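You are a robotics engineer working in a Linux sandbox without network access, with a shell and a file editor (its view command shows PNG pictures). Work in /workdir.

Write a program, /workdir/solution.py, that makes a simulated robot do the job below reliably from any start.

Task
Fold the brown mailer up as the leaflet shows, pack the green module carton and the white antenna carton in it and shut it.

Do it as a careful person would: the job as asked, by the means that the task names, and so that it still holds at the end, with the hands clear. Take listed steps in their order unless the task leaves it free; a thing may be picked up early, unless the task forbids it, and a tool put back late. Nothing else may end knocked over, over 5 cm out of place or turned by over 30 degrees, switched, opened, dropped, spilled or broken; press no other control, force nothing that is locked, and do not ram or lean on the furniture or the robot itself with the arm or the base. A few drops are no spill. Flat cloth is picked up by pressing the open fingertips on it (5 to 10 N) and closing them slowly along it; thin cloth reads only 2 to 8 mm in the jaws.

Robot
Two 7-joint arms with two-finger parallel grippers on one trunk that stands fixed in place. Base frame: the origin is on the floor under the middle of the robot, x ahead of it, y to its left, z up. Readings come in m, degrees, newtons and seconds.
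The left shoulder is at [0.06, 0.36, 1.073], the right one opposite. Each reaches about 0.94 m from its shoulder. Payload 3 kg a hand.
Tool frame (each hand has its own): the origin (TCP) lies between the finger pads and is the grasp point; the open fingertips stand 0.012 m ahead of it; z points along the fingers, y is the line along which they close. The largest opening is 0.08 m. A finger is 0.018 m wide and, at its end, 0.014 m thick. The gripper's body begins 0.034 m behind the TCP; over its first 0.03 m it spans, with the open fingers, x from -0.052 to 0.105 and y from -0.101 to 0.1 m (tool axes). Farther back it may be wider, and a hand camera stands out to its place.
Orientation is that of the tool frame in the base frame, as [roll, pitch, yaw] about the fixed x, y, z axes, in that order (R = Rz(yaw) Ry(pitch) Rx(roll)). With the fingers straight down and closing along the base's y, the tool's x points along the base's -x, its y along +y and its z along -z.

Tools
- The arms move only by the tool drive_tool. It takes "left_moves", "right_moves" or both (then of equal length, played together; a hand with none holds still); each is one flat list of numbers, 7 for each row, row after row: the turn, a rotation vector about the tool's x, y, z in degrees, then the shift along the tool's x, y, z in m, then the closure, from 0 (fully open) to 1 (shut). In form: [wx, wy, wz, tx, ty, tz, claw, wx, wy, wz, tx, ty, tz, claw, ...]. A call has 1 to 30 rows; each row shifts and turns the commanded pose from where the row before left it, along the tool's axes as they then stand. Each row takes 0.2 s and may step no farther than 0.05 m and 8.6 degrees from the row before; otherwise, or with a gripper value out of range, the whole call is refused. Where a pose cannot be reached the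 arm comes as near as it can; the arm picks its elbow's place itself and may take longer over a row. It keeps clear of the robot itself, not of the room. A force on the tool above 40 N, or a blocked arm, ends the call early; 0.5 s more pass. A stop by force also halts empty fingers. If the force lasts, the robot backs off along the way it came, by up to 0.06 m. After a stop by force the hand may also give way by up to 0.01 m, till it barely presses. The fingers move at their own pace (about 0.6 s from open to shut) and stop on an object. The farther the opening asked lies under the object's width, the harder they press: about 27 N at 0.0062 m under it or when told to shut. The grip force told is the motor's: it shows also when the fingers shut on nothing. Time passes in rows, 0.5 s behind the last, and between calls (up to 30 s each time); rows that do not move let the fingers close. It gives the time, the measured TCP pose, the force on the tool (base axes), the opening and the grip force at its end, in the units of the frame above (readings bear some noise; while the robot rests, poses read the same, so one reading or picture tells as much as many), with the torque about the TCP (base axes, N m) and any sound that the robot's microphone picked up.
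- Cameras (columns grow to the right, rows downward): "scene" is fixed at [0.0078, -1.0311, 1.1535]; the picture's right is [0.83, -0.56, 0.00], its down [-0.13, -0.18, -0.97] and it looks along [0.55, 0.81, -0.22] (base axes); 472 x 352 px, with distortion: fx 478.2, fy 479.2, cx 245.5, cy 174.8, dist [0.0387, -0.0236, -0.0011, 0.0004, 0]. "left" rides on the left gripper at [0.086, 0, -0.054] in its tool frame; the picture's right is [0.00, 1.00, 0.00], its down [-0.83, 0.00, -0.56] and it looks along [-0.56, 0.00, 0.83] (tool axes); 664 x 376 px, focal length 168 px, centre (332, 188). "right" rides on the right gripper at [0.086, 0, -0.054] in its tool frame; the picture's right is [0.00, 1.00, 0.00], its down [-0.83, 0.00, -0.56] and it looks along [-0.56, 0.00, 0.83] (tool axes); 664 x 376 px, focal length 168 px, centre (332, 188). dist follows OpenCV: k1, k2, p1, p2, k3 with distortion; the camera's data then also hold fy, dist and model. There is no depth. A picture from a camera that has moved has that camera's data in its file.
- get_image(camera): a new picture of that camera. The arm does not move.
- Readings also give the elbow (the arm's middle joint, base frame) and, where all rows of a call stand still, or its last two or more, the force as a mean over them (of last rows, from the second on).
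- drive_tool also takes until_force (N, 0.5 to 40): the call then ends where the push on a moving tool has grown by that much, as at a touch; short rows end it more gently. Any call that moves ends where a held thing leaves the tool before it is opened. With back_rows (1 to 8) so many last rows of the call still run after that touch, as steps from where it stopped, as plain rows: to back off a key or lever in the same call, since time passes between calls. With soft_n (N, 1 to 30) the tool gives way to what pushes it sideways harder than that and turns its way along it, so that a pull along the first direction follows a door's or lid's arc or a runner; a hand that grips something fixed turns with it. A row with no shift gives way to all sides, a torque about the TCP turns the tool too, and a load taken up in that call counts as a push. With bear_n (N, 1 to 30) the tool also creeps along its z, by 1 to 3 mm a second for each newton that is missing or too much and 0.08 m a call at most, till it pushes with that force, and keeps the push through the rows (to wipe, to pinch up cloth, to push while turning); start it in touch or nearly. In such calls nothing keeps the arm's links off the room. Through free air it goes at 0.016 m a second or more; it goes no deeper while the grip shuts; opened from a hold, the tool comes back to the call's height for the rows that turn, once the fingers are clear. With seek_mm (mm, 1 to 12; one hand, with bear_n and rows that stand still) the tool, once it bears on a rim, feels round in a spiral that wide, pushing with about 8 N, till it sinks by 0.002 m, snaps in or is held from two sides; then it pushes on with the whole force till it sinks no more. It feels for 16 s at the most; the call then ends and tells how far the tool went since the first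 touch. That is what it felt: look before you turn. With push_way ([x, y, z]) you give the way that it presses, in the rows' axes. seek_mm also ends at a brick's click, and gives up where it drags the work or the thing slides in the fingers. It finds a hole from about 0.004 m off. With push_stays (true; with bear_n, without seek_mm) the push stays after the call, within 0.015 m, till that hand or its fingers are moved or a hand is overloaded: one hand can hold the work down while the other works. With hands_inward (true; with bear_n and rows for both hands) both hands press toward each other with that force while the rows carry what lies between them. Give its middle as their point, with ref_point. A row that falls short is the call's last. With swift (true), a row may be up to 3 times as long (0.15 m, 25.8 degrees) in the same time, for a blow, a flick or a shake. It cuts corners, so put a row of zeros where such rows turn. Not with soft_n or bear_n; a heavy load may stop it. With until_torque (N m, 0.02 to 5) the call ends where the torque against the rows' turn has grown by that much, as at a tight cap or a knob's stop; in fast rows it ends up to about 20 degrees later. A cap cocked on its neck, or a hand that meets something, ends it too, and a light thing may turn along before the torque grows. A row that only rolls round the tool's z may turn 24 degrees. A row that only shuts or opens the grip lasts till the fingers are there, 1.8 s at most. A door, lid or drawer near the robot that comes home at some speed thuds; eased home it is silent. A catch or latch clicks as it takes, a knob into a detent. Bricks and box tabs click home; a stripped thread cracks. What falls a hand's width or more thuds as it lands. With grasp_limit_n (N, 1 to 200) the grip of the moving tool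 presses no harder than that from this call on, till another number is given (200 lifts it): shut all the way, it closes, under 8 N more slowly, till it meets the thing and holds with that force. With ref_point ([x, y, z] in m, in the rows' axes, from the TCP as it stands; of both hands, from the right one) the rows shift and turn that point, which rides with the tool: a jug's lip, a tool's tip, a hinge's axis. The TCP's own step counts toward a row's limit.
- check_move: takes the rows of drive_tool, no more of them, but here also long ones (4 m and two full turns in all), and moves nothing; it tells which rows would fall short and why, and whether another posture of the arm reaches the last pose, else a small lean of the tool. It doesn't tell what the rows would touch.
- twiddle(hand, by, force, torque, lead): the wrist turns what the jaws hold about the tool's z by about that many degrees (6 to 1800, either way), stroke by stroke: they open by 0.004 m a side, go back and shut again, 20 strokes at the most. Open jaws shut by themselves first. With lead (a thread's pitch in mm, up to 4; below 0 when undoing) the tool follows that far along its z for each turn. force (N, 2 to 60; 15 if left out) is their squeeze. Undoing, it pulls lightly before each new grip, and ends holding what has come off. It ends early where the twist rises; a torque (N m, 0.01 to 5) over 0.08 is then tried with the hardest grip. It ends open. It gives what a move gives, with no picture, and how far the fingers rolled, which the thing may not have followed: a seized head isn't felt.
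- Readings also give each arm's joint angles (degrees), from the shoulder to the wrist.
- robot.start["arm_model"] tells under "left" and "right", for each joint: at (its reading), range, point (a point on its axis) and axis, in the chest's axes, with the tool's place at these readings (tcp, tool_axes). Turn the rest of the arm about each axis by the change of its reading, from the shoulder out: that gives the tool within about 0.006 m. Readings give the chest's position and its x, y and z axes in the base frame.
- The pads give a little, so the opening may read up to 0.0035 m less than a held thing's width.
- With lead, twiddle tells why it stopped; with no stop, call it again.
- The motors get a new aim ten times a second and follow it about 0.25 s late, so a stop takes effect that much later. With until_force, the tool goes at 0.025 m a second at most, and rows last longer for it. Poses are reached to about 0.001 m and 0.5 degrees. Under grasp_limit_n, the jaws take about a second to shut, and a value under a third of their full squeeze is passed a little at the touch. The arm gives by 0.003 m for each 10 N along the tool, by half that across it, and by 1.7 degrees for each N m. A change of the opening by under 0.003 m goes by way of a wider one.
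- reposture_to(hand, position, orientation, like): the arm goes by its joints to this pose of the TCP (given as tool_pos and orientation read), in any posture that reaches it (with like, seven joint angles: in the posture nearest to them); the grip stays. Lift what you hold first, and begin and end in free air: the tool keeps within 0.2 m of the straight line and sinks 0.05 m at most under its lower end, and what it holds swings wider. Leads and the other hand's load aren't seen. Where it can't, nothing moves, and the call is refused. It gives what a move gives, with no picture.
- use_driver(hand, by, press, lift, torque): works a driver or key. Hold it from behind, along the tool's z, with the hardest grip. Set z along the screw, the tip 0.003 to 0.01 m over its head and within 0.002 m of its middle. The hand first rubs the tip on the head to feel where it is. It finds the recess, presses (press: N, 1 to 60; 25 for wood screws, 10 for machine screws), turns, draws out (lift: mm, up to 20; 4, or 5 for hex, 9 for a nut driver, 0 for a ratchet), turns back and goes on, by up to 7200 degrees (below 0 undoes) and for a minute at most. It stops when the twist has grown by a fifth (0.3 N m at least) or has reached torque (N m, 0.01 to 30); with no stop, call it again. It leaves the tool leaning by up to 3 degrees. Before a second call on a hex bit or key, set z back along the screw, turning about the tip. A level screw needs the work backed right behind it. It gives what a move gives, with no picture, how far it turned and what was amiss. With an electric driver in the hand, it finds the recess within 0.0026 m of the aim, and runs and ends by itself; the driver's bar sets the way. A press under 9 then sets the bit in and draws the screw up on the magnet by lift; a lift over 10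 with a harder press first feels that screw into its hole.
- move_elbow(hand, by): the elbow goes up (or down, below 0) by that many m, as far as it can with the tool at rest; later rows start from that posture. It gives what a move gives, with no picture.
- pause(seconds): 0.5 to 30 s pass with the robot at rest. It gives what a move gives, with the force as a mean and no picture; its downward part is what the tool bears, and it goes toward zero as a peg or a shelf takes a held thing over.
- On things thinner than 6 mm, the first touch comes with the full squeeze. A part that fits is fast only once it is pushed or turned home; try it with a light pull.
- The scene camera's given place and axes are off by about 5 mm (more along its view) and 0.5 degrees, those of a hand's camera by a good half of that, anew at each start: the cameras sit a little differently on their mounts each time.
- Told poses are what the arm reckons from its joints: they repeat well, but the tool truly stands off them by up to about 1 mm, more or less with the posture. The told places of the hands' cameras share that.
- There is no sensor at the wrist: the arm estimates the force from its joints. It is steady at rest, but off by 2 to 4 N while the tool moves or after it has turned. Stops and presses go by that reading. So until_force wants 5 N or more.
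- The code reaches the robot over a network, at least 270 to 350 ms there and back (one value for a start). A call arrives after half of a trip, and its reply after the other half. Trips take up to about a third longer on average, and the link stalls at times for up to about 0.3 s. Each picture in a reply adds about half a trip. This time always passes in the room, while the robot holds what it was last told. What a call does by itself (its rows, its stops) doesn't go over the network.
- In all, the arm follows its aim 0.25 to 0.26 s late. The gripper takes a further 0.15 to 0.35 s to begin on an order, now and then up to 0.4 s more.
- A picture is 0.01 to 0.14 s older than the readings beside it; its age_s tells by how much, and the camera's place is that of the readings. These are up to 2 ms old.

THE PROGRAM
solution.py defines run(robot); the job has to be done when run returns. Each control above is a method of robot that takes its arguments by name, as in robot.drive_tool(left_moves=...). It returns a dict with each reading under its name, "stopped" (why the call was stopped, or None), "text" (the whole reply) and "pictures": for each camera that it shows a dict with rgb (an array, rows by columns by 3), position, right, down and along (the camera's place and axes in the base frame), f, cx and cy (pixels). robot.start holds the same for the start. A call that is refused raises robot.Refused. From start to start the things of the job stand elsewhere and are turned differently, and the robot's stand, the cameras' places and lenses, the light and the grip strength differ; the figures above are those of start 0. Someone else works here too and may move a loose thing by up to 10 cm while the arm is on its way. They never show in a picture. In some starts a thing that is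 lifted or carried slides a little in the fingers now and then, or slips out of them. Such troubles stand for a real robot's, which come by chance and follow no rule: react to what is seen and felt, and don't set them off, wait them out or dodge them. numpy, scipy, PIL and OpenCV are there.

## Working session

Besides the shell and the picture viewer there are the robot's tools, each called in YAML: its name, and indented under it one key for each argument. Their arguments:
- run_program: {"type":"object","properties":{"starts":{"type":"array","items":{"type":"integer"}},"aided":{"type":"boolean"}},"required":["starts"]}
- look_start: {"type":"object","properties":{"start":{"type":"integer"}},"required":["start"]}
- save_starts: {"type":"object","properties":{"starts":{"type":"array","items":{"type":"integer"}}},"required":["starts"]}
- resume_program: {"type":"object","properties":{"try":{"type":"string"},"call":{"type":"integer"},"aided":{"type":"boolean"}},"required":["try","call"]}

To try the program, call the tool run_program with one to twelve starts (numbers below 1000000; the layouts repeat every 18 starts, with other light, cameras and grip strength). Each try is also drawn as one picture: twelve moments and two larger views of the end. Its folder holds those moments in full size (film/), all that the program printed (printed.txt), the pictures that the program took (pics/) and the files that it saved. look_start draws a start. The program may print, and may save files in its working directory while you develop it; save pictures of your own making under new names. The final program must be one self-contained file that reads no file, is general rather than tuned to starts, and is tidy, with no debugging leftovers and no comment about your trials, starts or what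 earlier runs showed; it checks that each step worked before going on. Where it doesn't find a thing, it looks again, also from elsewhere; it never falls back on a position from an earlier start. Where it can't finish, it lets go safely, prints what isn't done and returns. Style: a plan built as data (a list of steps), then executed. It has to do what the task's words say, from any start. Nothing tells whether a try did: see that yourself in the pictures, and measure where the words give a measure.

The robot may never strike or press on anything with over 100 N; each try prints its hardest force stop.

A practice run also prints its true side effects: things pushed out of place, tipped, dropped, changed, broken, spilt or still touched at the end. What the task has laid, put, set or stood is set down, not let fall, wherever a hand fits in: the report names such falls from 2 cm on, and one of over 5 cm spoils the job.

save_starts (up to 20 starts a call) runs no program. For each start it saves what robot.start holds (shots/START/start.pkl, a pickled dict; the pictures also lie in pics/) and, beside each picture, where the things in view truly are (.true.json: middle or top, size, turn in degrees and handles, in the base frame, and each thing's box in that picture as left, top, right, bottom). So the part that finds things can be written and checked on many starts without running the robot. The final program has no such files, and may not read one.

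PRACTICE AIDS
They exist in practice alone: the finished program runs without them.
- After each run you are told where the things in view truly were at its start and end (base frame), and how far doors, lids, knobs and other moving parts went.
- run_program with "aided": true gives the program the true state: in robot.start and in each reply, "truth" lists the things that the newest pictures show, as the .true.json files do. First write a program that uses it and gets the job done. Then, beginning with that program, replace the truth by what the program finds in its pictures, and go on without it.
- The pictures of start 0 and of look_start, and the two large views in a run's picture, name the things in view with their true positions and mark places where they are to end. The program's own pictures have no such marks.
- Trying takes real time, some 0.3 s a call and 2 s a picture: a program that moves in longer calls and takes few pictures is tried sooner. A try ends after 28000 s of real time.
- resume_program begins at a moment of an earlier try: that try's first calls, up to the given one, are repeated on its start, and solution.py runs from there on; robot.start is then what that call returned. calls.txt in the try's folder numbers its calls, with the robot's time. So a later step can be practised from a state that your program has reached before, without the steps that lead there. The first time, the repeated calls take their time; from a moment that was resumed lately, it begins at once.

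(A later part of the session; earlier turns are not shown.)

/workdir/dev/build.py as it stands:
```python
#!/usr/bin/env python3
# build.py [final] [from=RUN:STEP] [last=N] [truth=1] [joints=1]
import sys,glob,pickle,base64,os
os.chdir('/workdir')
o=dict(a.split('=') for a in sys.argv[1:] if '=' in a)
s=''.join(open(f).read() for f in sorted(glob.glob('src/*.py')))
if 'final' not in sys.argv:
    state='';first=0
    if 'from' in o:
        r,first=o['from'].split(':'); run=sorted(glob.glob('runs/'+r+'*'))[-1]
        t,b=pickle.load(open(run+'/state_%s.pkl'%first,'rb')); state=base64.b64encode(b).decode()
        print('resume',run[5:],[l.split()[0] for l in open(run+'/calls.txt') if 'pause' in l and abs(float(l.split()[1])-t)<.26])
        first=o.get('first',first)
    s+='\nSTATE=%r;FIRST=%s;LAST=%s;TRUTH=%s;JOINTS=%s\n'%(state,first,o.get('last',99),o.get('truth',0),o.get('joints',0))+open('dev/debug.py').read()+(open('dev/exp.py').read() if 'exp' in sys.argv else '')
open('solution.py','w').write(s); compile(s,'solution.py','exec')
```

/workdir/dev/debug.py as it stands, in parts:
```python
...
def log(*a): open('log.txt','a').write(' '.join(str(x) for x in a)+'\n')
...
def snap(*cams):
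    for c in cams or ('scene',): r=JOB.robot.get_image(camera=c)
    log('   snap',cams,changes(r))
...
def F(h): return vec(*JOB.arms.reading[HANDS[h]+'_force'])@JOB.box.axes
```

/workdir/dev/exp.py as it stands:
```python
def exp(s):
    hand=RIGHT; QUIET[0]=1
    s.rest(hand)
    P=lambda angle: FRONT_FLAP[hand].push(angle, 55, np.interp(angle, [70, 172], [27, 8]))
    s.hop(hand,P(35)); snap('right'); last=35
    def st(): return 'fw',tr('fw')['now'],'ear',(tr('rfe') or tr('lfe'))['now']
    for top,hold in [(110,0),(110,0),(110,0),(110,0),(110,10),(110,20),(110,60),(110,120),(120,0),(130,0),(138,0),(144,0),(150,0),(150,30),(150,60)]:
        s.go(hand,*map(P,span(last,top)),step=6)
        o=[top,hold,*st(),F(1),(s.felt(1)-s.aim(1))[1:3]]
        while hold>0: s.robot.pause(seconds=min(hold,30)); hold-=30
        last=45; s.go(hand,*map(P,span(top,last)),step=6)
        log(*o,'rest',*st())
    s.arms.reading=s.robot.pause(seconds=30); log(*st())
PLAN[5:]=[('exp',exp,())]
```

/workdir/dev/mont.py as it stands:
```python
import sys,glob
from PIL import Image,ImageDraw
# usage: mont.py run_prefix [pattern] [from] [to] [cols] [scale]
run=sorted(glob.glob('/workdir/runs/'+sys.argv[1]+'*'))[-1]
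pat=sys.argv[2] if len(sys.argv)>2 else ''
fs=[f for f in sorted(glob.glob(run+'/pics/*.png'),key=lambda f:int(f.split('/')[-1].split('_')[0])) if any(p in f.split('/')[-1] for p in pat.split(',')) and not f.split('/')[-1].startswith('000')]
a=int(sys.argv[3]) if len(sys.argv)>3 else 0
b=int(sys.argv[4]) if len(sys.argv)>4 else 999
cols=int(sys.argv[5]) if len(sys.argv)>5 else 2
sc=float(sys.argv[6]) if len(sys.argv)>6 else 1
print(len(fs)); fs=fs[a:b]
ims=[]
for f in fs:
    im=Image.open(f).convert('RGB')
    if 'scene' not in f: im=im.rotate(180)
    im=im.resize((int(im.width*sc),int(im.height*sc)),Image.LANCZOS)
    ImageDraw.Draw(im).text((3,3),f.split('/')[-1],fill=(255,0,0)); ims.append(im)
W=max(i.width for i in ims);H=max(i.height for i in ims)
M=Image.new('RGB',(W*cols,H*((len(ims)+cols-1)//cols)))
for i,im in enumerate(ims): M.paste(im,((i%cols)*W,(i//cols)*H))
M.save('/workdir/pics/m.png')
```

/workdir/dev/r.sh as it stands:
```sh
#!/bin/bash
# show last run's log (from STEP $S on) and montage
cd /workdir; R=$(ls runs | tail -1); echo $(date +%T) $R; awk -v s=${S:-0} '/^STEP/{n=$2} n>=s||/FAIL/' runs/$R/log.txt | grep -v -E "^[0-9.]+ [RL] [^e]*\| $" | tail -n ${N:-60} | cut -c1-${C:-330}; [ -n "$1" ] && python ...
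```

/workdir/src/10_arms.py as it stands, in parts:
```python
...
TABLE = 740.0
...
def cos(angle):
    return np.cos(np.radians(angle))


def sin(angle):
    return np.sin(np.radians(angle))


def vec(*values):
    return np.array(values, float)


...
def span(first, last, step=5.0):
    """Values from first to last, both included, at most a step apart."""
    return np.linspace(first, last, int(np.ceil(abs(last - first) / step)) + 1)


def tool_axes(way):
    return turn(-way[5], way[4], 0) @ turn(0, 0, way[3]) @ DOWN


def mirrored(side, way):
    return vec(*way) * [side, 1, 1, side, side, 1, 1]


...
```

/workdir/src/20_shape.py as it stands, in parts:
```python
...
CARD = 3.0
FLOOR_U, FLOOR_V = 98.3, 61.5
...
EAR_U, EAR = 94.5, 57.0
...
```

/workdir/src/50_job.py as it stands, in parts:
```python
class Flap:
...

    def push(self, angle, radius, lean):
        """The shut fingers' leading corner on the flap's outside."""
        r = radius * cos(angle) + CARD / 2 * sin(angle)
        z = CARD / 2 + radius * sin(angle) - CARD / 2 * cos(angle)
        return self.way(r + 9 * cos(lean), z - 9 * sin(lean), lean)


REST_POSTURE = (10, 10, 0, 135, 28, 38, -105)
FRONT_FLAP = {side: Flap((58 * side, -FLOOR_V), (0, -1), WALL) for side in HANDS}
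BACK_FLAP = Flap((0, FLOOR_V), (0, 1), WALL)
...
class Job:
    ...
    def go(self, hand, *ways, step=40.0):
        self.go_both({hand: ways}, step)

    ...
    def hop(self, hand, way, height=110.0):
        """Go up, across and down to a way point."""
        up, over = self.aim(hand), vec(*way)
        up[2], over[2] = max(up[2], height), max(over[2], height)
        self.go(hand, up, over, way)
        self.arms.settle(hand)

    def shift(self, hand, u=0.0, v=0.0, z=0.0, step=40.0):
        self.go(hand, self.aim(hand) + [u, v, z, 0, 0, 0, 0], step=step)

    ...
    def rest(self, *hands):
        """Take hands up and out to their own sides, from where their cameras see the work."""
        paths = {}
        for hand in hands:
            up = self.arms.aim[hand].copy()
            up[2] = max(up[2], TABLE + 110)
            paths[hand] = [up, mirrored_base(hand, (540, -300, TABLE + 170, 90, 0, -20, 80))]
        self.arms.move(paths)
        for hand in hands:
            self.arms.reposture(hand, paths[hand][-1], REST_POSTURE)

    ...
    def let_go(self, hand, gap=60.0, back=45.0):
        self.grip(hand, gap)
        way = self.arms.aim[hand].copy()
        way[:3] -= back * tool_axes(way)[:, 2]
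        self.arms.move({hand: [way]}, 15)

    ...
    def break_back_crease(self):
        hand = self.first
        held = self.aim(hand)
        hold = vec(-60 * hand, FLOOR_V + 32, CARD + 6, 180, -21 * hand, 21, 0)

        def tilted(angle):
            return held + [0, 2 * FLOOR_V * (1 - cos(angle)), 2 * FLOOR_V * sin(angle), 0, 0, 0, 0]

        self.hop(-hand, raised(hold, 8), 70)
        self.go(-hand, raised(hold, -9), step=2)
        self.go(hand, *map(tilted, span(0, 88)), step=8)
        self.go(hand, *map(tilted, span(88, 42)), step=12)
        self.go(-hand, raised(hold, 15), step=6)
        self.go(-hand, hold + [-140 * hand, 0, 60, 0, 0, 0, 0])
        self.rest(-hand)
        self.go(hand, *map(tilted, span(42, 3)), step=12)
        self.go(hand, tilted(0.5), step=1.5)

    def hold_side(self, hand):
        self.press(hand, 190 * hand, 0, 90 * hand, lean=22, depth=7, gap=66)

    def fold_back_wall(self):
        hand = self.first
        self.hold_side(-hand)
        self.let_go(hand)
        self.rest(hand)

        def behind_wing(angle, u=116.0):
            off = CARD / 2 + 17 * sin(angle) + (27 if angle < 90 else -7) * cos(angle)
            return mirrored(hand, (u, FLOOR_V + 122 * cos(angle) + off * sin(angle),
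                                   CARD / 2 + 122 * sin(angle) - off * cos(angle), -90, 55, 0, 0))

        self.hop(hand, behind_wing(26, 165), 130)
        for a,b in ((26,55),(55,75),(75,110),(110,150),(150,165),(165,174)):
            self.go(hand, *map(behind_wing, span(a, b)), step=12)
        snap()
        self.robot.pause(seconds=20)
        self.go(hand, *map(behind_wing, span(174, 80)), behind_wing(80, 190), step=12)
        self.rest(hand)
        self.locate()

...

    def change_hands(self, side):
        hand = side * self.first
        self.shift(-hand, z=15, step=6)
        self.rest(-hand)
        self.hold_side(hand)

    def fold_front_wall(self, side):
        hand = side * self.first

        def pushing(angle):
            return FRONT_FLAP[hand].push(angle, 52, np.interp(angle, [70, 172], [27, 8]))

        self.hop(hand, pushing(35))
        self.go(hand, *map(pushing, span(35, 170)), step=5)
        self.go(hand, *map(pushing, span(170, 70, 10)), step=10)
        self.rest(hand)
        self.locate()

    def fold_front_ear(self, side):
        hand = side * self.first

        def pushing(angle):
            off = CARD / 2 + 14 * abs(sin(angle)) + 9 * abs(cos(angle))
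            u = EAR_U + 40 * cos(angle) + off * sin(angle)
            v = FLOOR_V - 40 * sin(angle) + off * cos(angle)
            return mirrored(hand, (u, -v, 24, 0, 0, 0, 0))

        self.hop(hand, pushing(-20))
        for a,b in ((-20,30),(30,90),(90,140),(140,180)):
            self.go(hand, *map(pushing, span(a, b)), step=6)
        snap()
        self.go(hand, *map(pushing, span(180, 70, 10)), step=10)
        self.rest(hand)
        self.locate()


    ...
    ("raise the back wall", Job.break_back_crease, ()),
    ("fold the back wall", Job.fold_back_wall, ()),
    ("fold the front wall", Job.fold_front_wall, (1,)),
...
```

resume_program:
  try: "041_start0"
  call: 68
  aided: true

```text
start 0: the program ran to its end; ended at 655 s after 48 calls; force stops 0; side effects: trial box left inner is still touched; picture: runs/042_start0/film.png
truly, at the start (base frame, m): brown mailer middle [0.443, 0.05, 0.741], turned -77.0 degrees; green module carton middle [0.665, 0.307, 0.749], turned -151.0 degrees; brown mailer inside top [0.447, 0.051, 0.743], turned -77.0 degrees; white antenna carton middle [0.76, -0.343, 0.749], turned 175.0 degrees; brown mailer left lid wing middle [0.597, 0.201, 0.741], turned to 0.0 degrees (shut 90.0, open 0.0); brown mailer left back ear middle [0.503, 0.19, 0.741], turned to 0.0 degrees (shut 90.0, open 0.0); green test plug middle [0.609, -0.61, 0.746], turned 90.0 degrees; green test plug middle [0.609, -0.57, 0.746], turned 90.0 degrees; brown mailer lid middle [0.622, 0.093, 0.741], turned to -0.0 degrees (shut 90.0, open 0.0); brown mailer back wall middle [0.533, 0.072, 0.741], turned to -0.0 degrees (shut 90.0, open 0.0); brown mailer left outer wall middle [0.413, 0.176, 0.741], turned to 0.0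 degrees (shut 90.0, open 0.0); yellow test plug middle [0.609, -0.55, 0.746], turned 90.0 degrees; brown mailer left wall top middle [0.404, 0.21, 0.741], turned to 0.0 degrees (shut 90.0, open 0.0); brown mailer left inner wall middle [0.396, 0.244, 0.741], turned to 0.0 degrees (shut 90.0, open 0.0); brown mailer tuck flap middle [0.708, 0.113, 0.741], turned to -0.0 degrees (shut 90.0, open 0.0); yellow test plug middle [0.609, -0.51, 0.746], turned 90.0 degrees
truly, at the end (base frame, m): brown mailer middle [0.471, -0.004, 0.742], turned -91.0 degrees; green module carton middle [0.665, 0.307, 0.749], turned -151.0 degrees; brown mailer inside top [0.475, -0.004, 0.743], turned -91.0 degrees; white antenna carton middle [0.76, -0.343, 0.749], turned 175.0 degrees; brown mailer left inner wall middle [0.473, 0.196, 0.741], turned to 0.5 degrees (shut 90.0, open 0.0); brown mailer left wall top middle [0.473, 0.161, 0.741], turned to -0.4 degrees (shut 90.0, open 0.0); brown mailer left outer wall middle [0.473, 0.126, 0.742], turned to -0.0 degrees (shut 90.0, open 0.0); brown mailer front wall middle [0.406, -0.003, 0.773], turned to 84.4 degrees (shut 90.0, open 0.0); brown mailer right front ear middle [0.404, -0.125, 0.772], turned to -1.0 degrees (shut 90.0, open 0.0); brown mailer left front ear middle [0.408, 0.12, 0.772], turned to -1.0 degrees (shut 90.0, open 0.0); brown mailer left back ear middle [0.553, 0.118, 0.765], turned to -0.8 degrees (shut 90.0, open 0.0); brown mailer right outer wall middle [0.469, -0.134, 0.742], turned to 0.0 degrees (shut 90.0, open 0.0); brown mailer right wall top middle [0.469, -0.168, 0.742], turned to -0.0 degrees (shut 90.0, open 0.0); brown mailer left lid wing middle [0.61, 0.105, 0.839], turned to 0.2 degrees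 (shut 90.0, open 0.0); brown mailer right inner wall middle [0.468, -0.203, 0.742], turned to -0.0 degrees (shut 90.0, open 0.0); brown mailer back wall middle [0.552, -0.005, 0.767], turned to 52.1 degrees (shut 90.0, open 0.0)
truly, parts that move: brown mailer left lid wing turns from 90 (shut) to 0 (open) degrees: 0 at the start, 0 to 0.4 on the way, 0.2 at the end; brown mailer left back ear turns from 90 (shut) to 0 (open) degrees: 0 at the start, -3 to 0.2 on the way, -0.8 at the end; brown mailer lid turns from 90 (shut) to 0 (open) degrees: -0 at the start, -0.6 to 1.1 on the way, -0.6 at the end; brown mailer back wall turns from 90 (shut) to 0 (open) degrees: -0 at the start, -0 to 85.8 on the way, 52.1 at the end; brown mailer left outer wall turns from 90 (shut) to 0 (open) degrees: 0 at the start, -0.4 to 2.2 on the way, -0 at the end; brown mailer left wall top turns from 90 (shut) to 0 (open) degrees: 0 at the start, -0.5 to 3.2 on the way, -0.4 at the end; brown mailer left inner wall turns from 90 (shut) to 0 (open) degrees: 0 at the start, 0 to 3.2 on the way, 0.5 at the end; brown mailer tuck flap turns from 90 (shut) to 0 (open) degrees: -0 at the start, -0 to -0 on the way, -0 at the end
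```

```bash
cd /workdir; dev/r.sh; grep -l "172" runs/0[01]*/printed.txt runs/0[01]*/log.txt 2>/dev/null | head; grep -h -o -E "[a-z]+=17[0-9]" runs/0[01]*/log.txt runs/0[01]*/printed.txt | sort | uniq -c
```

```text
02:52:32 042_start0
STEP 5 exp () 178.3
   snap ('right',) G=(665,307,749,-151,0) W=(760,-343,749,175,0) box=(464,-4,742,-2,0) bw=51 fw=50
110 0 fw 104.9 ear 0.0 [ 1.3 -4.3 -0.6] [-0.8 -0.1] rest fw 55.1 ear 0.0
110 0 fw 105.4 ear 0.0 [ 1.9 -3.3 -0.3] [-0.5 -0.1] rest fw 57.3 ear 0.0
110 0 fw 105.0 ear 0.0 [-0.2 -4.6  0.5] [-1.  0.] rest fw 58.5 ear 0.0
110 0 fw 104.8 ear 0.0 [ 1.5 -5.4 -1.8] [-0.5 -0.2] rest fw 59.4 ear 0.0
110 10 fw 104.9 ear -0.0 [ 1.  -3.8 -2.2] [-0.7 -0.2] rest fw 60.6 ear 0.0
110 20 fw 103.8 ear -0.0 [ 0.8 -3.3 -2.3] [-0.8  0.2] rest fw 60.6 ear 0.0
110 60 fw 104.1 ear 0.0 [ 0.4 -3.3 -1.1] [-0.2  0.2] rest fw 60.6 ear 0.0
110 120 fw 102.7 ear 0.0 [-1.1 -3.5 -0.3] [-0.5  0.4] rest fw 60.6 ear 0.0
120 0 fw 112.9 ear 0.0 [ 1.3 -3.7 -0.5] [0.5 0.4] rest fw 62.4 ear 0.0
130 0 fw 121.8 ear 0.0 [ 0.3 -3.9  0.8] [-0.2  1.8] rest fw 66.3 ear 0.0
138 0 fw 130.4 ear 0.0 [ 0.5 -2.6  3.2] [-0.1  1.6] rest fw 70.8 ear 0.0
144 0 fw 136.0 ear -1.1 [-0.3 -4.9  2.8] [-0.8  2.1] rest fw 74.9 ear -1.3
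150 0 fw 139.5 ear -4.6 [ 2.1 -6.5  9.1] [-1.4  4.7] rest fw 78.5 ear -1.1
150 30 fw 139.6 ear -4.6 [ 3.4 -7.9  9.2] [-1.4  4.3] rest fw 84.5 ear -1.2
150 60 fw 139.5 ear -4.4 [ 2.2 -7.7  9.3] [-1.6  4.1] rest fw 84.5 ear -1.1
fw 84.4 ear -1.0
STEP 6 end () 654.9
runs/006_start0/log.txt
runs/007_start0/log.txt
runs/016_start11/log.txt
      1 tf=170
```

```bash
cd /workdir
python3 - <<'E'
p='src/50_job.py'; s=open(p).read()
a=s.index("    def push(self"); b=s.index("REST_POSTURE")
s=s[:a]+'''    def behind(self, angle, radius, aside=0.0):
        """A point of the flap's outside and the normal there; aside runs along u or v."""
        outward, along = np.r_[self.outward, 0], np.r_[np.abs(self.outward[::-1]), 0]
        return outside(np.r_[self.crease, CARD / 2] + aside * along, outward, vec(0, 0, 1), angle, radius)


def outside(hinge, flat, square, angle, radius):
    """A point and the normal on the outside of a panel that turns from flat toward square."""
    normal = sin(angle) * flat - cos(angle) * square
    return hinge + radius * (cos(angle) * flat + sin(angle) * square) + CARD / 2 * normal, normal


def touching(spot, yaw, lean_u, lean_v):
    """The way point at which the shut fingertips touch a panel at a spot (point, normal)."""
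    point, normal = spot
    way = vec(*point, yaw, lean_u, lean_v, 0)
    axes = tool_axes(way + [0, 0, 0, 90, 0, 0, 0])
    way[:3] += normal * (np.abs(normal @ axes[:, :2]) @ [9, 14])
    return way


def blend(*keys, step=5.0):
    """Rows of numbers that run evenly through the keys, a step apart at most."""
    keys = np.array(keys, float)
    legs = [np.linspace(a, b, int(np.ceil(np.abs(b - a).max() / step)) + 1)[1:] for a, b in zip(keys, keys[1:])]
    return np.vstack([keys[0], *legs])


'''+s[b:]
a=s.index("        def behind_wing("); b=s.index("    def change_hands")
s=s[:a]+'''        def pushing(angle, radius, u, lean_u, lean_v):
            return mirrored(hand, touching(BACK_FLAP.behind(angle, radius, u), -90, lean_u, lean_v))

        def sweep(*keys, step):
            self.go(hand, *[pushing(*key) for key in blend(*keys)], step=step)

        self.hop(hand, pushing(18, 135, 165, 55, 0), 130)
        K=[(18, 135, 165, 55, 0), (18, 135, 110, 55, 0), (35, 138, 110, 60, 0), (70, 145, 108, 58, 20), (125, 140, 106, 50, 28),
              (125, 130, 70, 35, 32), (125, 55, 30, 20, 32), (138, 55, 30, 20, 30), (150, 55, 30, 20, 28), (157, 55, 30, 20, 28)]
        for a,b in zip(K,K[1:]): sweep(a,b,step=12 if b[0]<130 else 3); log(F(hand),self.arms.reading['right_joint angles'])
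        self.robot.pause(seconds=12)
        sweep((157, 55, 30, 20, 28), (125, 55, 30, 20, 32), (105, 130, 70, 35, 32), (100, 140, 106, 50, 28), (70, 145, 108, 58, 20), (70, 145, 190, 58, 20), step=12)
        self.rest(hand)
        self.locate()

    def fold_back_ear(self, side):
        hand = side * self.first

        def pushing(angle):
            turned = np.interp(angle, [0, 40, 60, 90], [10, 22, 42, 90])
            lean = np.interp(turned, [10, 25, 42, 65, 90], [42, 32, 21, 13, 10])
            hinge = vec(EAR_U, FLOOR_V, np.interp(lean, [10, 42], [28, 36]))
            spot = outside(hinge, vec(1, 0, 0), vec(0, -1, 0), angle, 44)
            return mirrored(hand, touching(spot, 90 - turned, lean * cos(turned), -lean * sin(turned)))

        self.go(hand, pushing(-20) + mirrored(hand, (50, 0, 50, 0, 0, 0, 0)), pushing(-20))
        for a,b in ((-20,30),(30,90),(90,140),(140,180)):
            self.go(hand, *map(pushing, span(a, b)), step=6)
        snap()
        self.go(hand, *map(pushing, span(180, 70, 10)), step=10)
        self.shift(hand, u=70 * hand, z=60)
        self.rest(hand)
        self.locate()

'''+s[b:]
s=s.replace("return FRONT_FLAP[hand].push(angle, 52, np.interp(angle, [70, 172], [27, 8]))","return touching(FRONT_FLAP[hand].behind(angle, 55, -28 * hand), 0, 0, -np.interp(angle, [70, 140], [27, 12]))")
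s=s.replace('''        self.go(hand, *map(pushing, span(35, 170)), step=5)
        self.go(hand, *map(pushing, span(170, 70, 10)), step=10)
''','''        self.go(hand, *map(pushing, span(35, 135)), step=5)
        self.go(hand, *map(pushing, span(135, 157)), step=3); log(F(hand))
        self.robot.pause(seconds=12)
        self.go(hand, *map(pushing, span(157, 70, 10)), step=10)
''')
a=s.index("            off = CARD / 2 + 14 * abs(sin(angle))"); b=s.index("        self.hop(hand, pushing(-20))")
s=s[:a]+'''            spot = outside(vec(EAR_U, -FLOOR_V, 24), vec(1, 0, 0), vec(0, 1, 0), angle, 40)
            return mirrored(hand, touching(spot, 0, 0, 0))

'''+s[b:]
s=s.replace('''    def fold_back_wall(self):
        hand = self.first
        self.hold_side(-hand)
        self.let_go(hand)
        self.rest(hand)
''','''    def fold_back_wall(self):
        hand = self.first
''').replace('''tilted(0.5), step=1.5)
''','''tilted(0.5), step=1.5)

    def hand_over(self):
        hand = self.first
        self.hold_side(-hand)
        self.let_go(hand)
        self.rest(hand)
''').replace('''    ("fold the back wall",''','''    ("hand over", Job.hand_over, ()),
    ("fold the back wall",''').replace("lean=22, depth=7","lean=22, depth=8")
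open(p,'w').write(s)
E
python3 dev/build.py from=041:4 last=8
```

```text
resume 041_start0 ['46']
```

resume_program:
  try: "041_start0"
  call: 46
  aided: true

```text
start 0: the program ran to its end; ended at 240 s after 44 calls; force stops 0; side effects: trial box right back ear is still touched; trial box left inner is still touched; picture: runs/043_start0/film.png
truly, at the start (base frame, m): brown mailer middle [0.443, 0.05, 0.741], turned -77.0 degrees; green module carton middle [0.665, 0.307, 0.749], turned -151.0 degrees; brown mailer inside top [0.447, 0.051, 0.743], turned -77.0 degrees; white antenna carton middle [0.76, -0.343, 0.749], turned 175.0 degrees; brown mailer left lid wing middle [0.597, 0.201, 0.741], turned to 0.0 degrees (shut 90.0, open 0.0); brown mailer left back ear middle [0.503, 0.19, 0.741], turned to 0.0 degrees (shut 90.0, open 0.0); green test plug middle [0.609, -0.61, 0.746], turned 90.0 degrees; green test plug middle [0.609, -0.57, 0.746], turned 90.0 degrees; brown mailer lid middle [0.622, 0.093, 0.741], turned to -0.0 degrees (shut 90.0, open 0.0); brown mailer back wall middle [0.533, 0.072, 0.741], turned to -0.0 degrees (shut 90.0, open 0.0); brown mailer left outer wall middle [0.413, 0.176, 0.741], turned to 0.0 degrees (shut 90.0, open 0.0); yellow test plug middle [0.609, -0.55, 0.746], turned 90.0 degrees; brown mailer left wall top middle [0.404, 0.21, 0.741], turned to 0.0 degrees (shut 90.0, open 0.0); brown mailer left inner wall middle [0.396, 0.244, 0.741], turned to 0.0 degrees (shut 90.0, open 0.0); brown mailer tuck flap middle [0.708, 0.113, 0.741], turned to -0.0 degrees (shut 90.0, open 0.0); yellow test plug middle [0.609, -0.51, 0.746], turned 90.0 degrees
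truly, at the end (base frame, m): brown mailer middle [0.474, -0.002, 0.743], turned -90.0 degrees; green module carton middle [0.665, 0.307, 0.749], turned -151.0 degrees; brown mailer inside top [0.478, -0.002, 0.744], turned -90.0 degrees; white antenna carton middle [0.76, -0.343, 0.749], turned 175.0 degrees; brown mailer left inner wall middle [0.473, 0.197, 0.741], turned to 1.5 degrees (shut 90.0, open 0.0); brown mailer left wall top middle [0.473, 0.163, 0.742], turned to 1.1 degrees (shut 90.0, open 0.0); brown mailer right back ear middle [0.55, -0.122, 0.77], turned to -25.6 degrees (shut 90.0, open 0.0); brown mailer left outer wall middle [0.473, 0.128, 0.743], turned to -3.4 degrees (shut 90.0, open 0.0); brown mailer right lid wing middle [0.548, -0.114, 0.865], turned to 1.3 degrees (shut 90.0, open 0.0); brown mailer left front ear middle [0.401, 0.117, 0.775], turned to -26.8 degrees (shut 90.0, open 0.0); brown mailer left back ear middle [0.549, 0.118, 0.774], turned to -22.7 degrees (shut 90.0, open 0.0); brown mailer right wall top middle [0.474, -0.167, 0.742], turned to 0.1 degrees (shut 90.0, open 0.0); brown mailer right outer wall middle [0.474, -0.132, 0.742], turned to 1.3 degrees (shut 90.0, open 0.0); brown mailer right inner wall middle [0.474, -0.201, 0.742], turned to 0.1 degrees (shut 90.0, open 0.0); brown mailer back wall middle [0.539, -0.002, 0.774], turned to 83.4 degrees (shut 90.0, open 0.0); brown mailer left lid wing middle [0.548, 0.107, 0.868], turned to 0.3 degrees (shut 90.0, open 0.0)
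truly, parts that move: brown mailer left lid wing turns from 90 (shut) to 0 (open) degrees: 0 at the start, 0 to 0.4 on the way, 0.3 at the end; brown mailer left back ear turns from 90 (shut) to 0 (open) degrees: 0 at the start, -44.7 to 0.2 on the way, -22.7 at the end; brown mailer lid turns from 90 (shut) to 0 (open) degrees: -0 at the start, -0 to 4.7 on the way, 1.4 at the end; brown mailer back wall turns from 90 (shut) to 0 (open) degrees: -0 at the start, -0 to 152.1 on the way, 83.4 at the end; brown mailer left outer wall turns from 90 (shut) to 0 (open) degrees: 0 at the start, -3.4 to 2.1 on the way, -3.4 at the end; brown mailer left wall top turns from 90 (shut) to 0 (open) degrees: 0 at the start, -0.5 to 3.2 on the way, 1.1 at the end; brown mailer left inner wall turns from 90 (shut) to 0 (open) degrees: 0 at the start, 0 to 2.9 on the way, 1.5 at the end; brown mailer tuck flap turns from 90 (shut) to 0 (open) degrees: -0 at the start, -0 to -0 on the way, -0 at the end
```

```bash
cd /workdir; S=4 dev/r.sh
```

```text
02:58:38 043_start0
STEP 4 hand over () 103.8
106.2 L -190 0 14 -90 -22 0 66 err [-0.4 -0.5 -1.6] | G=(665,307,749,-151,0) W=(760,-343,749,175,0) box=(472,-2,742,0,0) bw=34 fw=89
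108.6 L -190 0 -2 -90 -22 0 66 err [-0.4  0.1  8. ] | 
110.4 R 58 -61 42 90 0 0 60 | fw=60
111.8 R 58 -61 87 90 0 0 60 | fw=51
119.6 reposture 1 [ 0.   0.9  0.6 -0.  -0.2  0.2] [2, 3, 1, 140, 31, 40, -112]
STEP 5 fold the back wall () 120.9
132.1 R 110 194 31 -90 55 0 0 err [2.4 1.5 0.8] | 
[ 4.8 -2.   0.1] [10.3, 46.0, 0.8, 101.7, 77.2, 54.9, 40.1]
133.9 R 110 184 68 -90 60 0 0 | box=(474,-2,747,0,3) bw=41 low=2 rlw=2
[-2.4 -1.8 -2.5] [8.0, 41.3, 2.3, 105.9, 79.1, 58.6, 38.5]
137.3 R 108 127 132 -90 58 20 0 | box=(473,-1,762,0,8) bw=63 l=2 liw=3 lwt=3 rlw=5
[-1.4 -0.1 -2.1] [8.5, 33.4, 0.4, 108.9, 64.3, 73.2, 58.0]
142.7 R 106 -8 124 -90 50 28 0 | box=(473,-2,742,0,0) l=5 liw=0 low=0 lwt=0
[-2.  -1.  -0.4] [12.6, 20.4, 1.5, 130.3, 60.3, 68.5, 59.9]
145.3 R 70 -4 114 -90 35 32 0 | bw=123 rlw=2
[-0.4 -3.  -0.9] [19.5, 23.0, 1.8, 123.7, 48.6, 65.1, 77.0]
149.3 R 30 38 52 -90 20 32 0 | bw=126 l=2
[-0.8 -1.8  0.8] [27.1, 37.3, -0.2, 107.1, 36.4, 63.1, 92.3]
151.5 R 30 25 44 -90 20 30 0 err [-0.2  1.4  1.2] | bw=137 lbe=-2 rbe=-2
[-4.   3.  -0.8] [29.2, 35.8, -1.3, 111.1, 38.5, 58.8, 90.3]
153.7 R 30 16 33 -90 20 28 0 err [-0.   5.3  6.3] | bw=143 lbe=-11 rbe=-11
[-3.5  7.3  8.7] [30.0, 34.7, -1.0, 113.8, 39.3, 54.7, 89.4]
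155.3 R 30 13 28 -90 20 28 0 err [-0.2  5.9  8.3] | bw=147 lbe=-21 rbe=-21
[-3.5  5.7 12.1] [30.1, 34.9, -0.9, 114.2, 39.5, 54.1, 89.2]
174.9 R 102 51 141 -90 48 28 0 | bw=100 lbe=-23 rbe=-23
181.7 R 190 127 132 -90 58 20 0 | bw=91
188.5 R 300 70 170 90 20 0 80 err [-0.2 -1.3  0. ] | 
   pose [472.3  -2.3 740. ] -0.3 G=(665,307,749,-151,0) W=(760,-343,749,175,0) box=(472,-2,742,0,0) bw=91 fw=50 l=2 lbe=-23 rbe=-23 rlw=1
STEP 6 fold the front wall (1,) 191.1
205.5 R 30 -34 49 0 0 -15 0 err [-0.  -1.7  0.7] | fw=125
206.9 R 30 -27 45 0 0 -13 0 err [-0.3 -1.5  0.9] | fw=133
209.9 R 30 -12 26 0 0 -12 0 err [-0.1 -5.4  8.3] | box=(474,-2,741,0,0) fw=147 lfe=-19 rfe=-19
[  7.  -18.1  21.8]
226.7 R 30 -90 50 0 0 -27 0 | fw=92 lfe=-27 rfe=-27
231.2 R 297 69 170 90 20 0 80 err [-0.6 -1.3 -0.1] | 
233.8 reposture 1 [ 0.2 -0.4  0.2  0.1  0.   0.2] [6, 4, -3, 139, 32, 41, -112]
   pose [473.8  -2.1 740. ] -0.1 G=(665,307,749,-151,0) W=(760,-343,749,175,0) box=(474,-2,742,0,0) bw=91 fw=92 l=1 lbe=-23 lfe=-27 rbe=-23 rlw=1
STEP 7 fold a back ear (1,) 236.5
238.8 R 130 92 36 80 41 -7 0 err [12.1  8.7  9.1] | bw=83 liw=2 low=-3 rbe=-26
FAIL Trouble('a hand was held back') [[21, 25, 2, 141, 74, 20, -139], [6, 30, 11, 126, 84, 31, -142]]
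   snap ('left', 'right', 'scene') 
```

```bash
cd /workdir
python3 - <<'E'
p='src/50_job.py'; s=open(p).read()
s=s.replace("[0, 40, 60, 90], [10, 22, 42, 90]","[-50, 0, 40, 60, 90], [-18, 6, 22, 42, 90]")
s=s.replace("vec(0, -1, 0), angle, 44)","vec(0, -1, 0), angle, np.interp(angle, [-50, 0], [58, 45]))")
s=s.replace("pushing(-20) + mirrored(hand, (50, 0, 50, 0, 0, 0, 0)), pushing(-20)","pushing(-48) + mirrored(hand, (50, 0, 20, 0, 0, 0, 0)), pushing(-48)").replace("((-20,30)","((-48,30)").replace("pushing(-20)","pushing(-48)")
s=s.replace("(540, -300, TABLE + 170","(560, -300, TABLE + 170").replace("REST_POSTURE = (10, 10, 0, 135, 28, 38, -105)","REST_POSTURE = (3, 8, 0, 136, 31, 41, -112)")
open(p,'w').write(s)
E
python3 dev/build.py from=043:7
```

```text
resume 043_start0 ['86']
```

```bash
cd /workdir && ls && cat src/10_arms.py src/20_shape.py
```

```text
dev
pics
runs
shots
solution.py
src
start0
summ.py
"""Fold the brown mailer, pack the two cartons and shut it.

Lengths are in mm and angles in degrees. The box frame has its origin on the table under
the middle of the mailer's floor, u to the right, v toward the lid and z up. A hand is +1
(right) or -1 (left). A way point is [x, y, z, yaw, lean x, lean y, opening]: the middle
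between the fingertips, the turn about the fingers (at 0 the hand's camera is on the side of
the robot or of the box's front), the lean of the hand from upright, and the jaws' opening.
"""
import cv2
import numpy as np
from scipy import ndimage, optimize
from scipy.spatial.transform import Rotation

HANDS = {1: "right", -1: "left"}
RIGHT, LEFT = 1, -1
TABLE = 740.0
TIP = 12.0
DOWN = np.diag([-1.0, 1.0, -1.0])


class Trouble(Exception):
    """A step did not work."""


def cos(angle):
    return np.cos(np.radians(angle))


def sin(angle):
    return np.sin(np.radians(angle))


def vec(*values):
    return np.array(values, float)


def wrap(angle, about=0.0, period=360.0):
    return (angle - about + period / 2) % period - period / 2 + about


def turn(*rotation_vector):
    return Rotation.from_rotvec(vec(*rotation_vector), degrees=True).as_matrix()


def span(first, last, step=5.0):
    """Values from first to last, both included, at most a step apart."""
    return np.linspace(first, last, int(np.ceil(abs(last - first) / step)) + 1)


def tool_axes(way):
    return turn(-way[5], way[4], 0) @ turn(0, 0, way[3]) @ DOWN


def mirrored(side, way):
    return vec(*way) * [side, 1, 1, side, side, 1, 1]


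def raised(way, by):
    return vec(*way) + [0, 0, by, 0, 0, 0, 0]


class Frame:
    """A frame on the table; its heading is the direction of its v axis."""

    def __init__(self, x, y, heading):
        self.origin = vec(x, y, TABLE)
        self.heading = heading
        self.axes = turn(0, 0, heading - 90)

    def point(self, points):
        return self.origin + np.asarray(points, float) @ self.axes.T

    def to_base(self, way):
        lean = self.axes[:2, :2] @ way[4:6]
        return np.r_[self.point(way[:3]), way[3] + self.heading, lean, way[6]]

    def to_local(self, way):
        lean = way[4:6] @ self.axes[:2, :2]
        return np.r_[(way[:3] - self.origin) @ self.axes, way[3] - self.heading, lean, way[6]]


class Arms:
    """Drives the hands through way points of the base frame."""

    def __init__(self, robot):
        self.robot = robot
        self.reading = robot.pause(seconds=0.5)
        self.aim = {hand: self.felt(hand) for hand in HANDS}

    def felt(self, hand):
        """The way point at which the hand really is."""
        name = HANDS[hand]
        axes = Rotation.from_euler("xyz", self.reading[name + "_orientation"], degrees=True).as_matrix()
        slant = np.hypot(*axes[:2, 2])
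        lean = -axes[:2, 2] / max(slant, 1e-9) * np.degrees(np.arctan2(slant, -axes[2, 2]))
        upright = turn(-lean[1], lean[0], 0).T @ axes @ DOWN
        yaw = wrap(np.degrees(np.arctan2(upright[1, 0], upright[0, 0])), 80 * hand)
        tip = 1000 * vec(*self.reading[name + "_tool_pos"]) + TIP * axes[:, 2]
        return np.r_[tip, yaw, lean, 1000 * self.reading[name + "_grip_width"]]

    @staticmethod
    def row(first, second):
        a, b = tool_axes(first), tool_axes(second)
        shift = second[:3] - TIP * b[:, 2] - first[:3] + TIP * a[:, 2]
        rotation = Rotation.from_matrix(a.T @ b).as_rotvec(degrees=True)
        return [*rotation, *(a.T @ shift / 1000), np.clip(1 - second[6] / 80, 0, 1)]

    def move(self, paths, step=40.0):
        """Play equally long lists of way points, one for each hand that moves."""
        dense = {hand: [self.aim[hand]] for hand in paths}
        for ways in zip(*paths.values()):
            legs = {}
            for hand, way in zip(paths, ways):
                legs[hand] = np.r_[way[:3], wrap(way[3], 80 * hand), way[4:]] - dense[hand][-1]
            count = int(np.ceil(max(
                max(np.linalg.norm(leg[:3]) / step, (abs(leg[3]) + np.hypot(*leg[4:6])) / 8, 0.5)
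                for leg in legs.values())))
            for hand, leg in legs.items():
                dense[hand] += list(dense[hand][-1] + np.outer(np.arange(1, count + 1) / count, leg))
        total = len(next(iter(dense.values()))) - 1
        for first in range(0, total, 30):
            self.drive({hand: ways[first:first + 31] for hand, ways in dense.items()})

    def drive(self, paths):
        moves = {HANDS[hand] + "_moves": [float(x) for a, b in zip(ways, ways[1:]) for x in self.row(a, b)]
                 for hand, ways in paths.items()}
        self.reading = self.robot.drive_tool(**moves)
        for hand, ways in paths.items():
            self.aim[hand] = ways[-1]
        reasons = [line for line in self.reading["text"].split("\n") if "out of reach" in line]
        if self.reading["stopped"]:
            reasons.append(self.reading["stopped"])
        if any(np.linalg.norm((self.felt(hand) - self.aim[hand])[:6]) > 14 for hand in paths):
            reasons.append("a hand was held back")
        if reasons:
            self.aim = {hand: np.r_[self.felt(hand)[:6], self.aim[hand][6]] for hand in HANDS}
            raise Trouble(reasons[0])

    def settle(self, hand):
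        """Take up the drift between the aim and a hand that is in free air."""
        self.aim[hand] = np.r_[self.felt(hand)[:3], self.aim[hand][3:]]

    def reposture(self, hand, way, like):
        """Go by the joints to a way point in free air, unless the arm already stands much like that."""
        name = HANDS[hand]
        there = np.linalg.norm(self.aim[hand][:3] - way[:3]) < 1
        if there and np.abs(vec(*self.reading[name + "_joint angles"]) - like).max() < 15:
            return
        axes = tool_axes(way)
        self.reading = self.robot.reposture_to(
            hand=name, position=((way[:3] - TIP * axes[:, 2]) / 1000).tolist(), like=list(like),
            orientation=Rotation.from_matrix(axes).as_euler("xyz", degrees=True).tolist())
        self.aim[hand] = np.r_[way[:6], self.aim[hand][6]]


# The mailer's creases and edges when it lies flat.
CARD = 3.0
FLOOR_U, FLOOR_V = 98.3, 61.5
WALL, LID, TUCK = 62.5, 119.5, 57.8
EAR_U, EAR = 94.5, 57.0
WING_U, WING = 87.0, 56.0
OUTER, RIDGE, INNER = 63.2, 7.0, 59.0
SIDE = OUTER + RIDGE + INNER
BLANK_MIDDLE, BLANK_RADIUS = 55.0, 257.0
```

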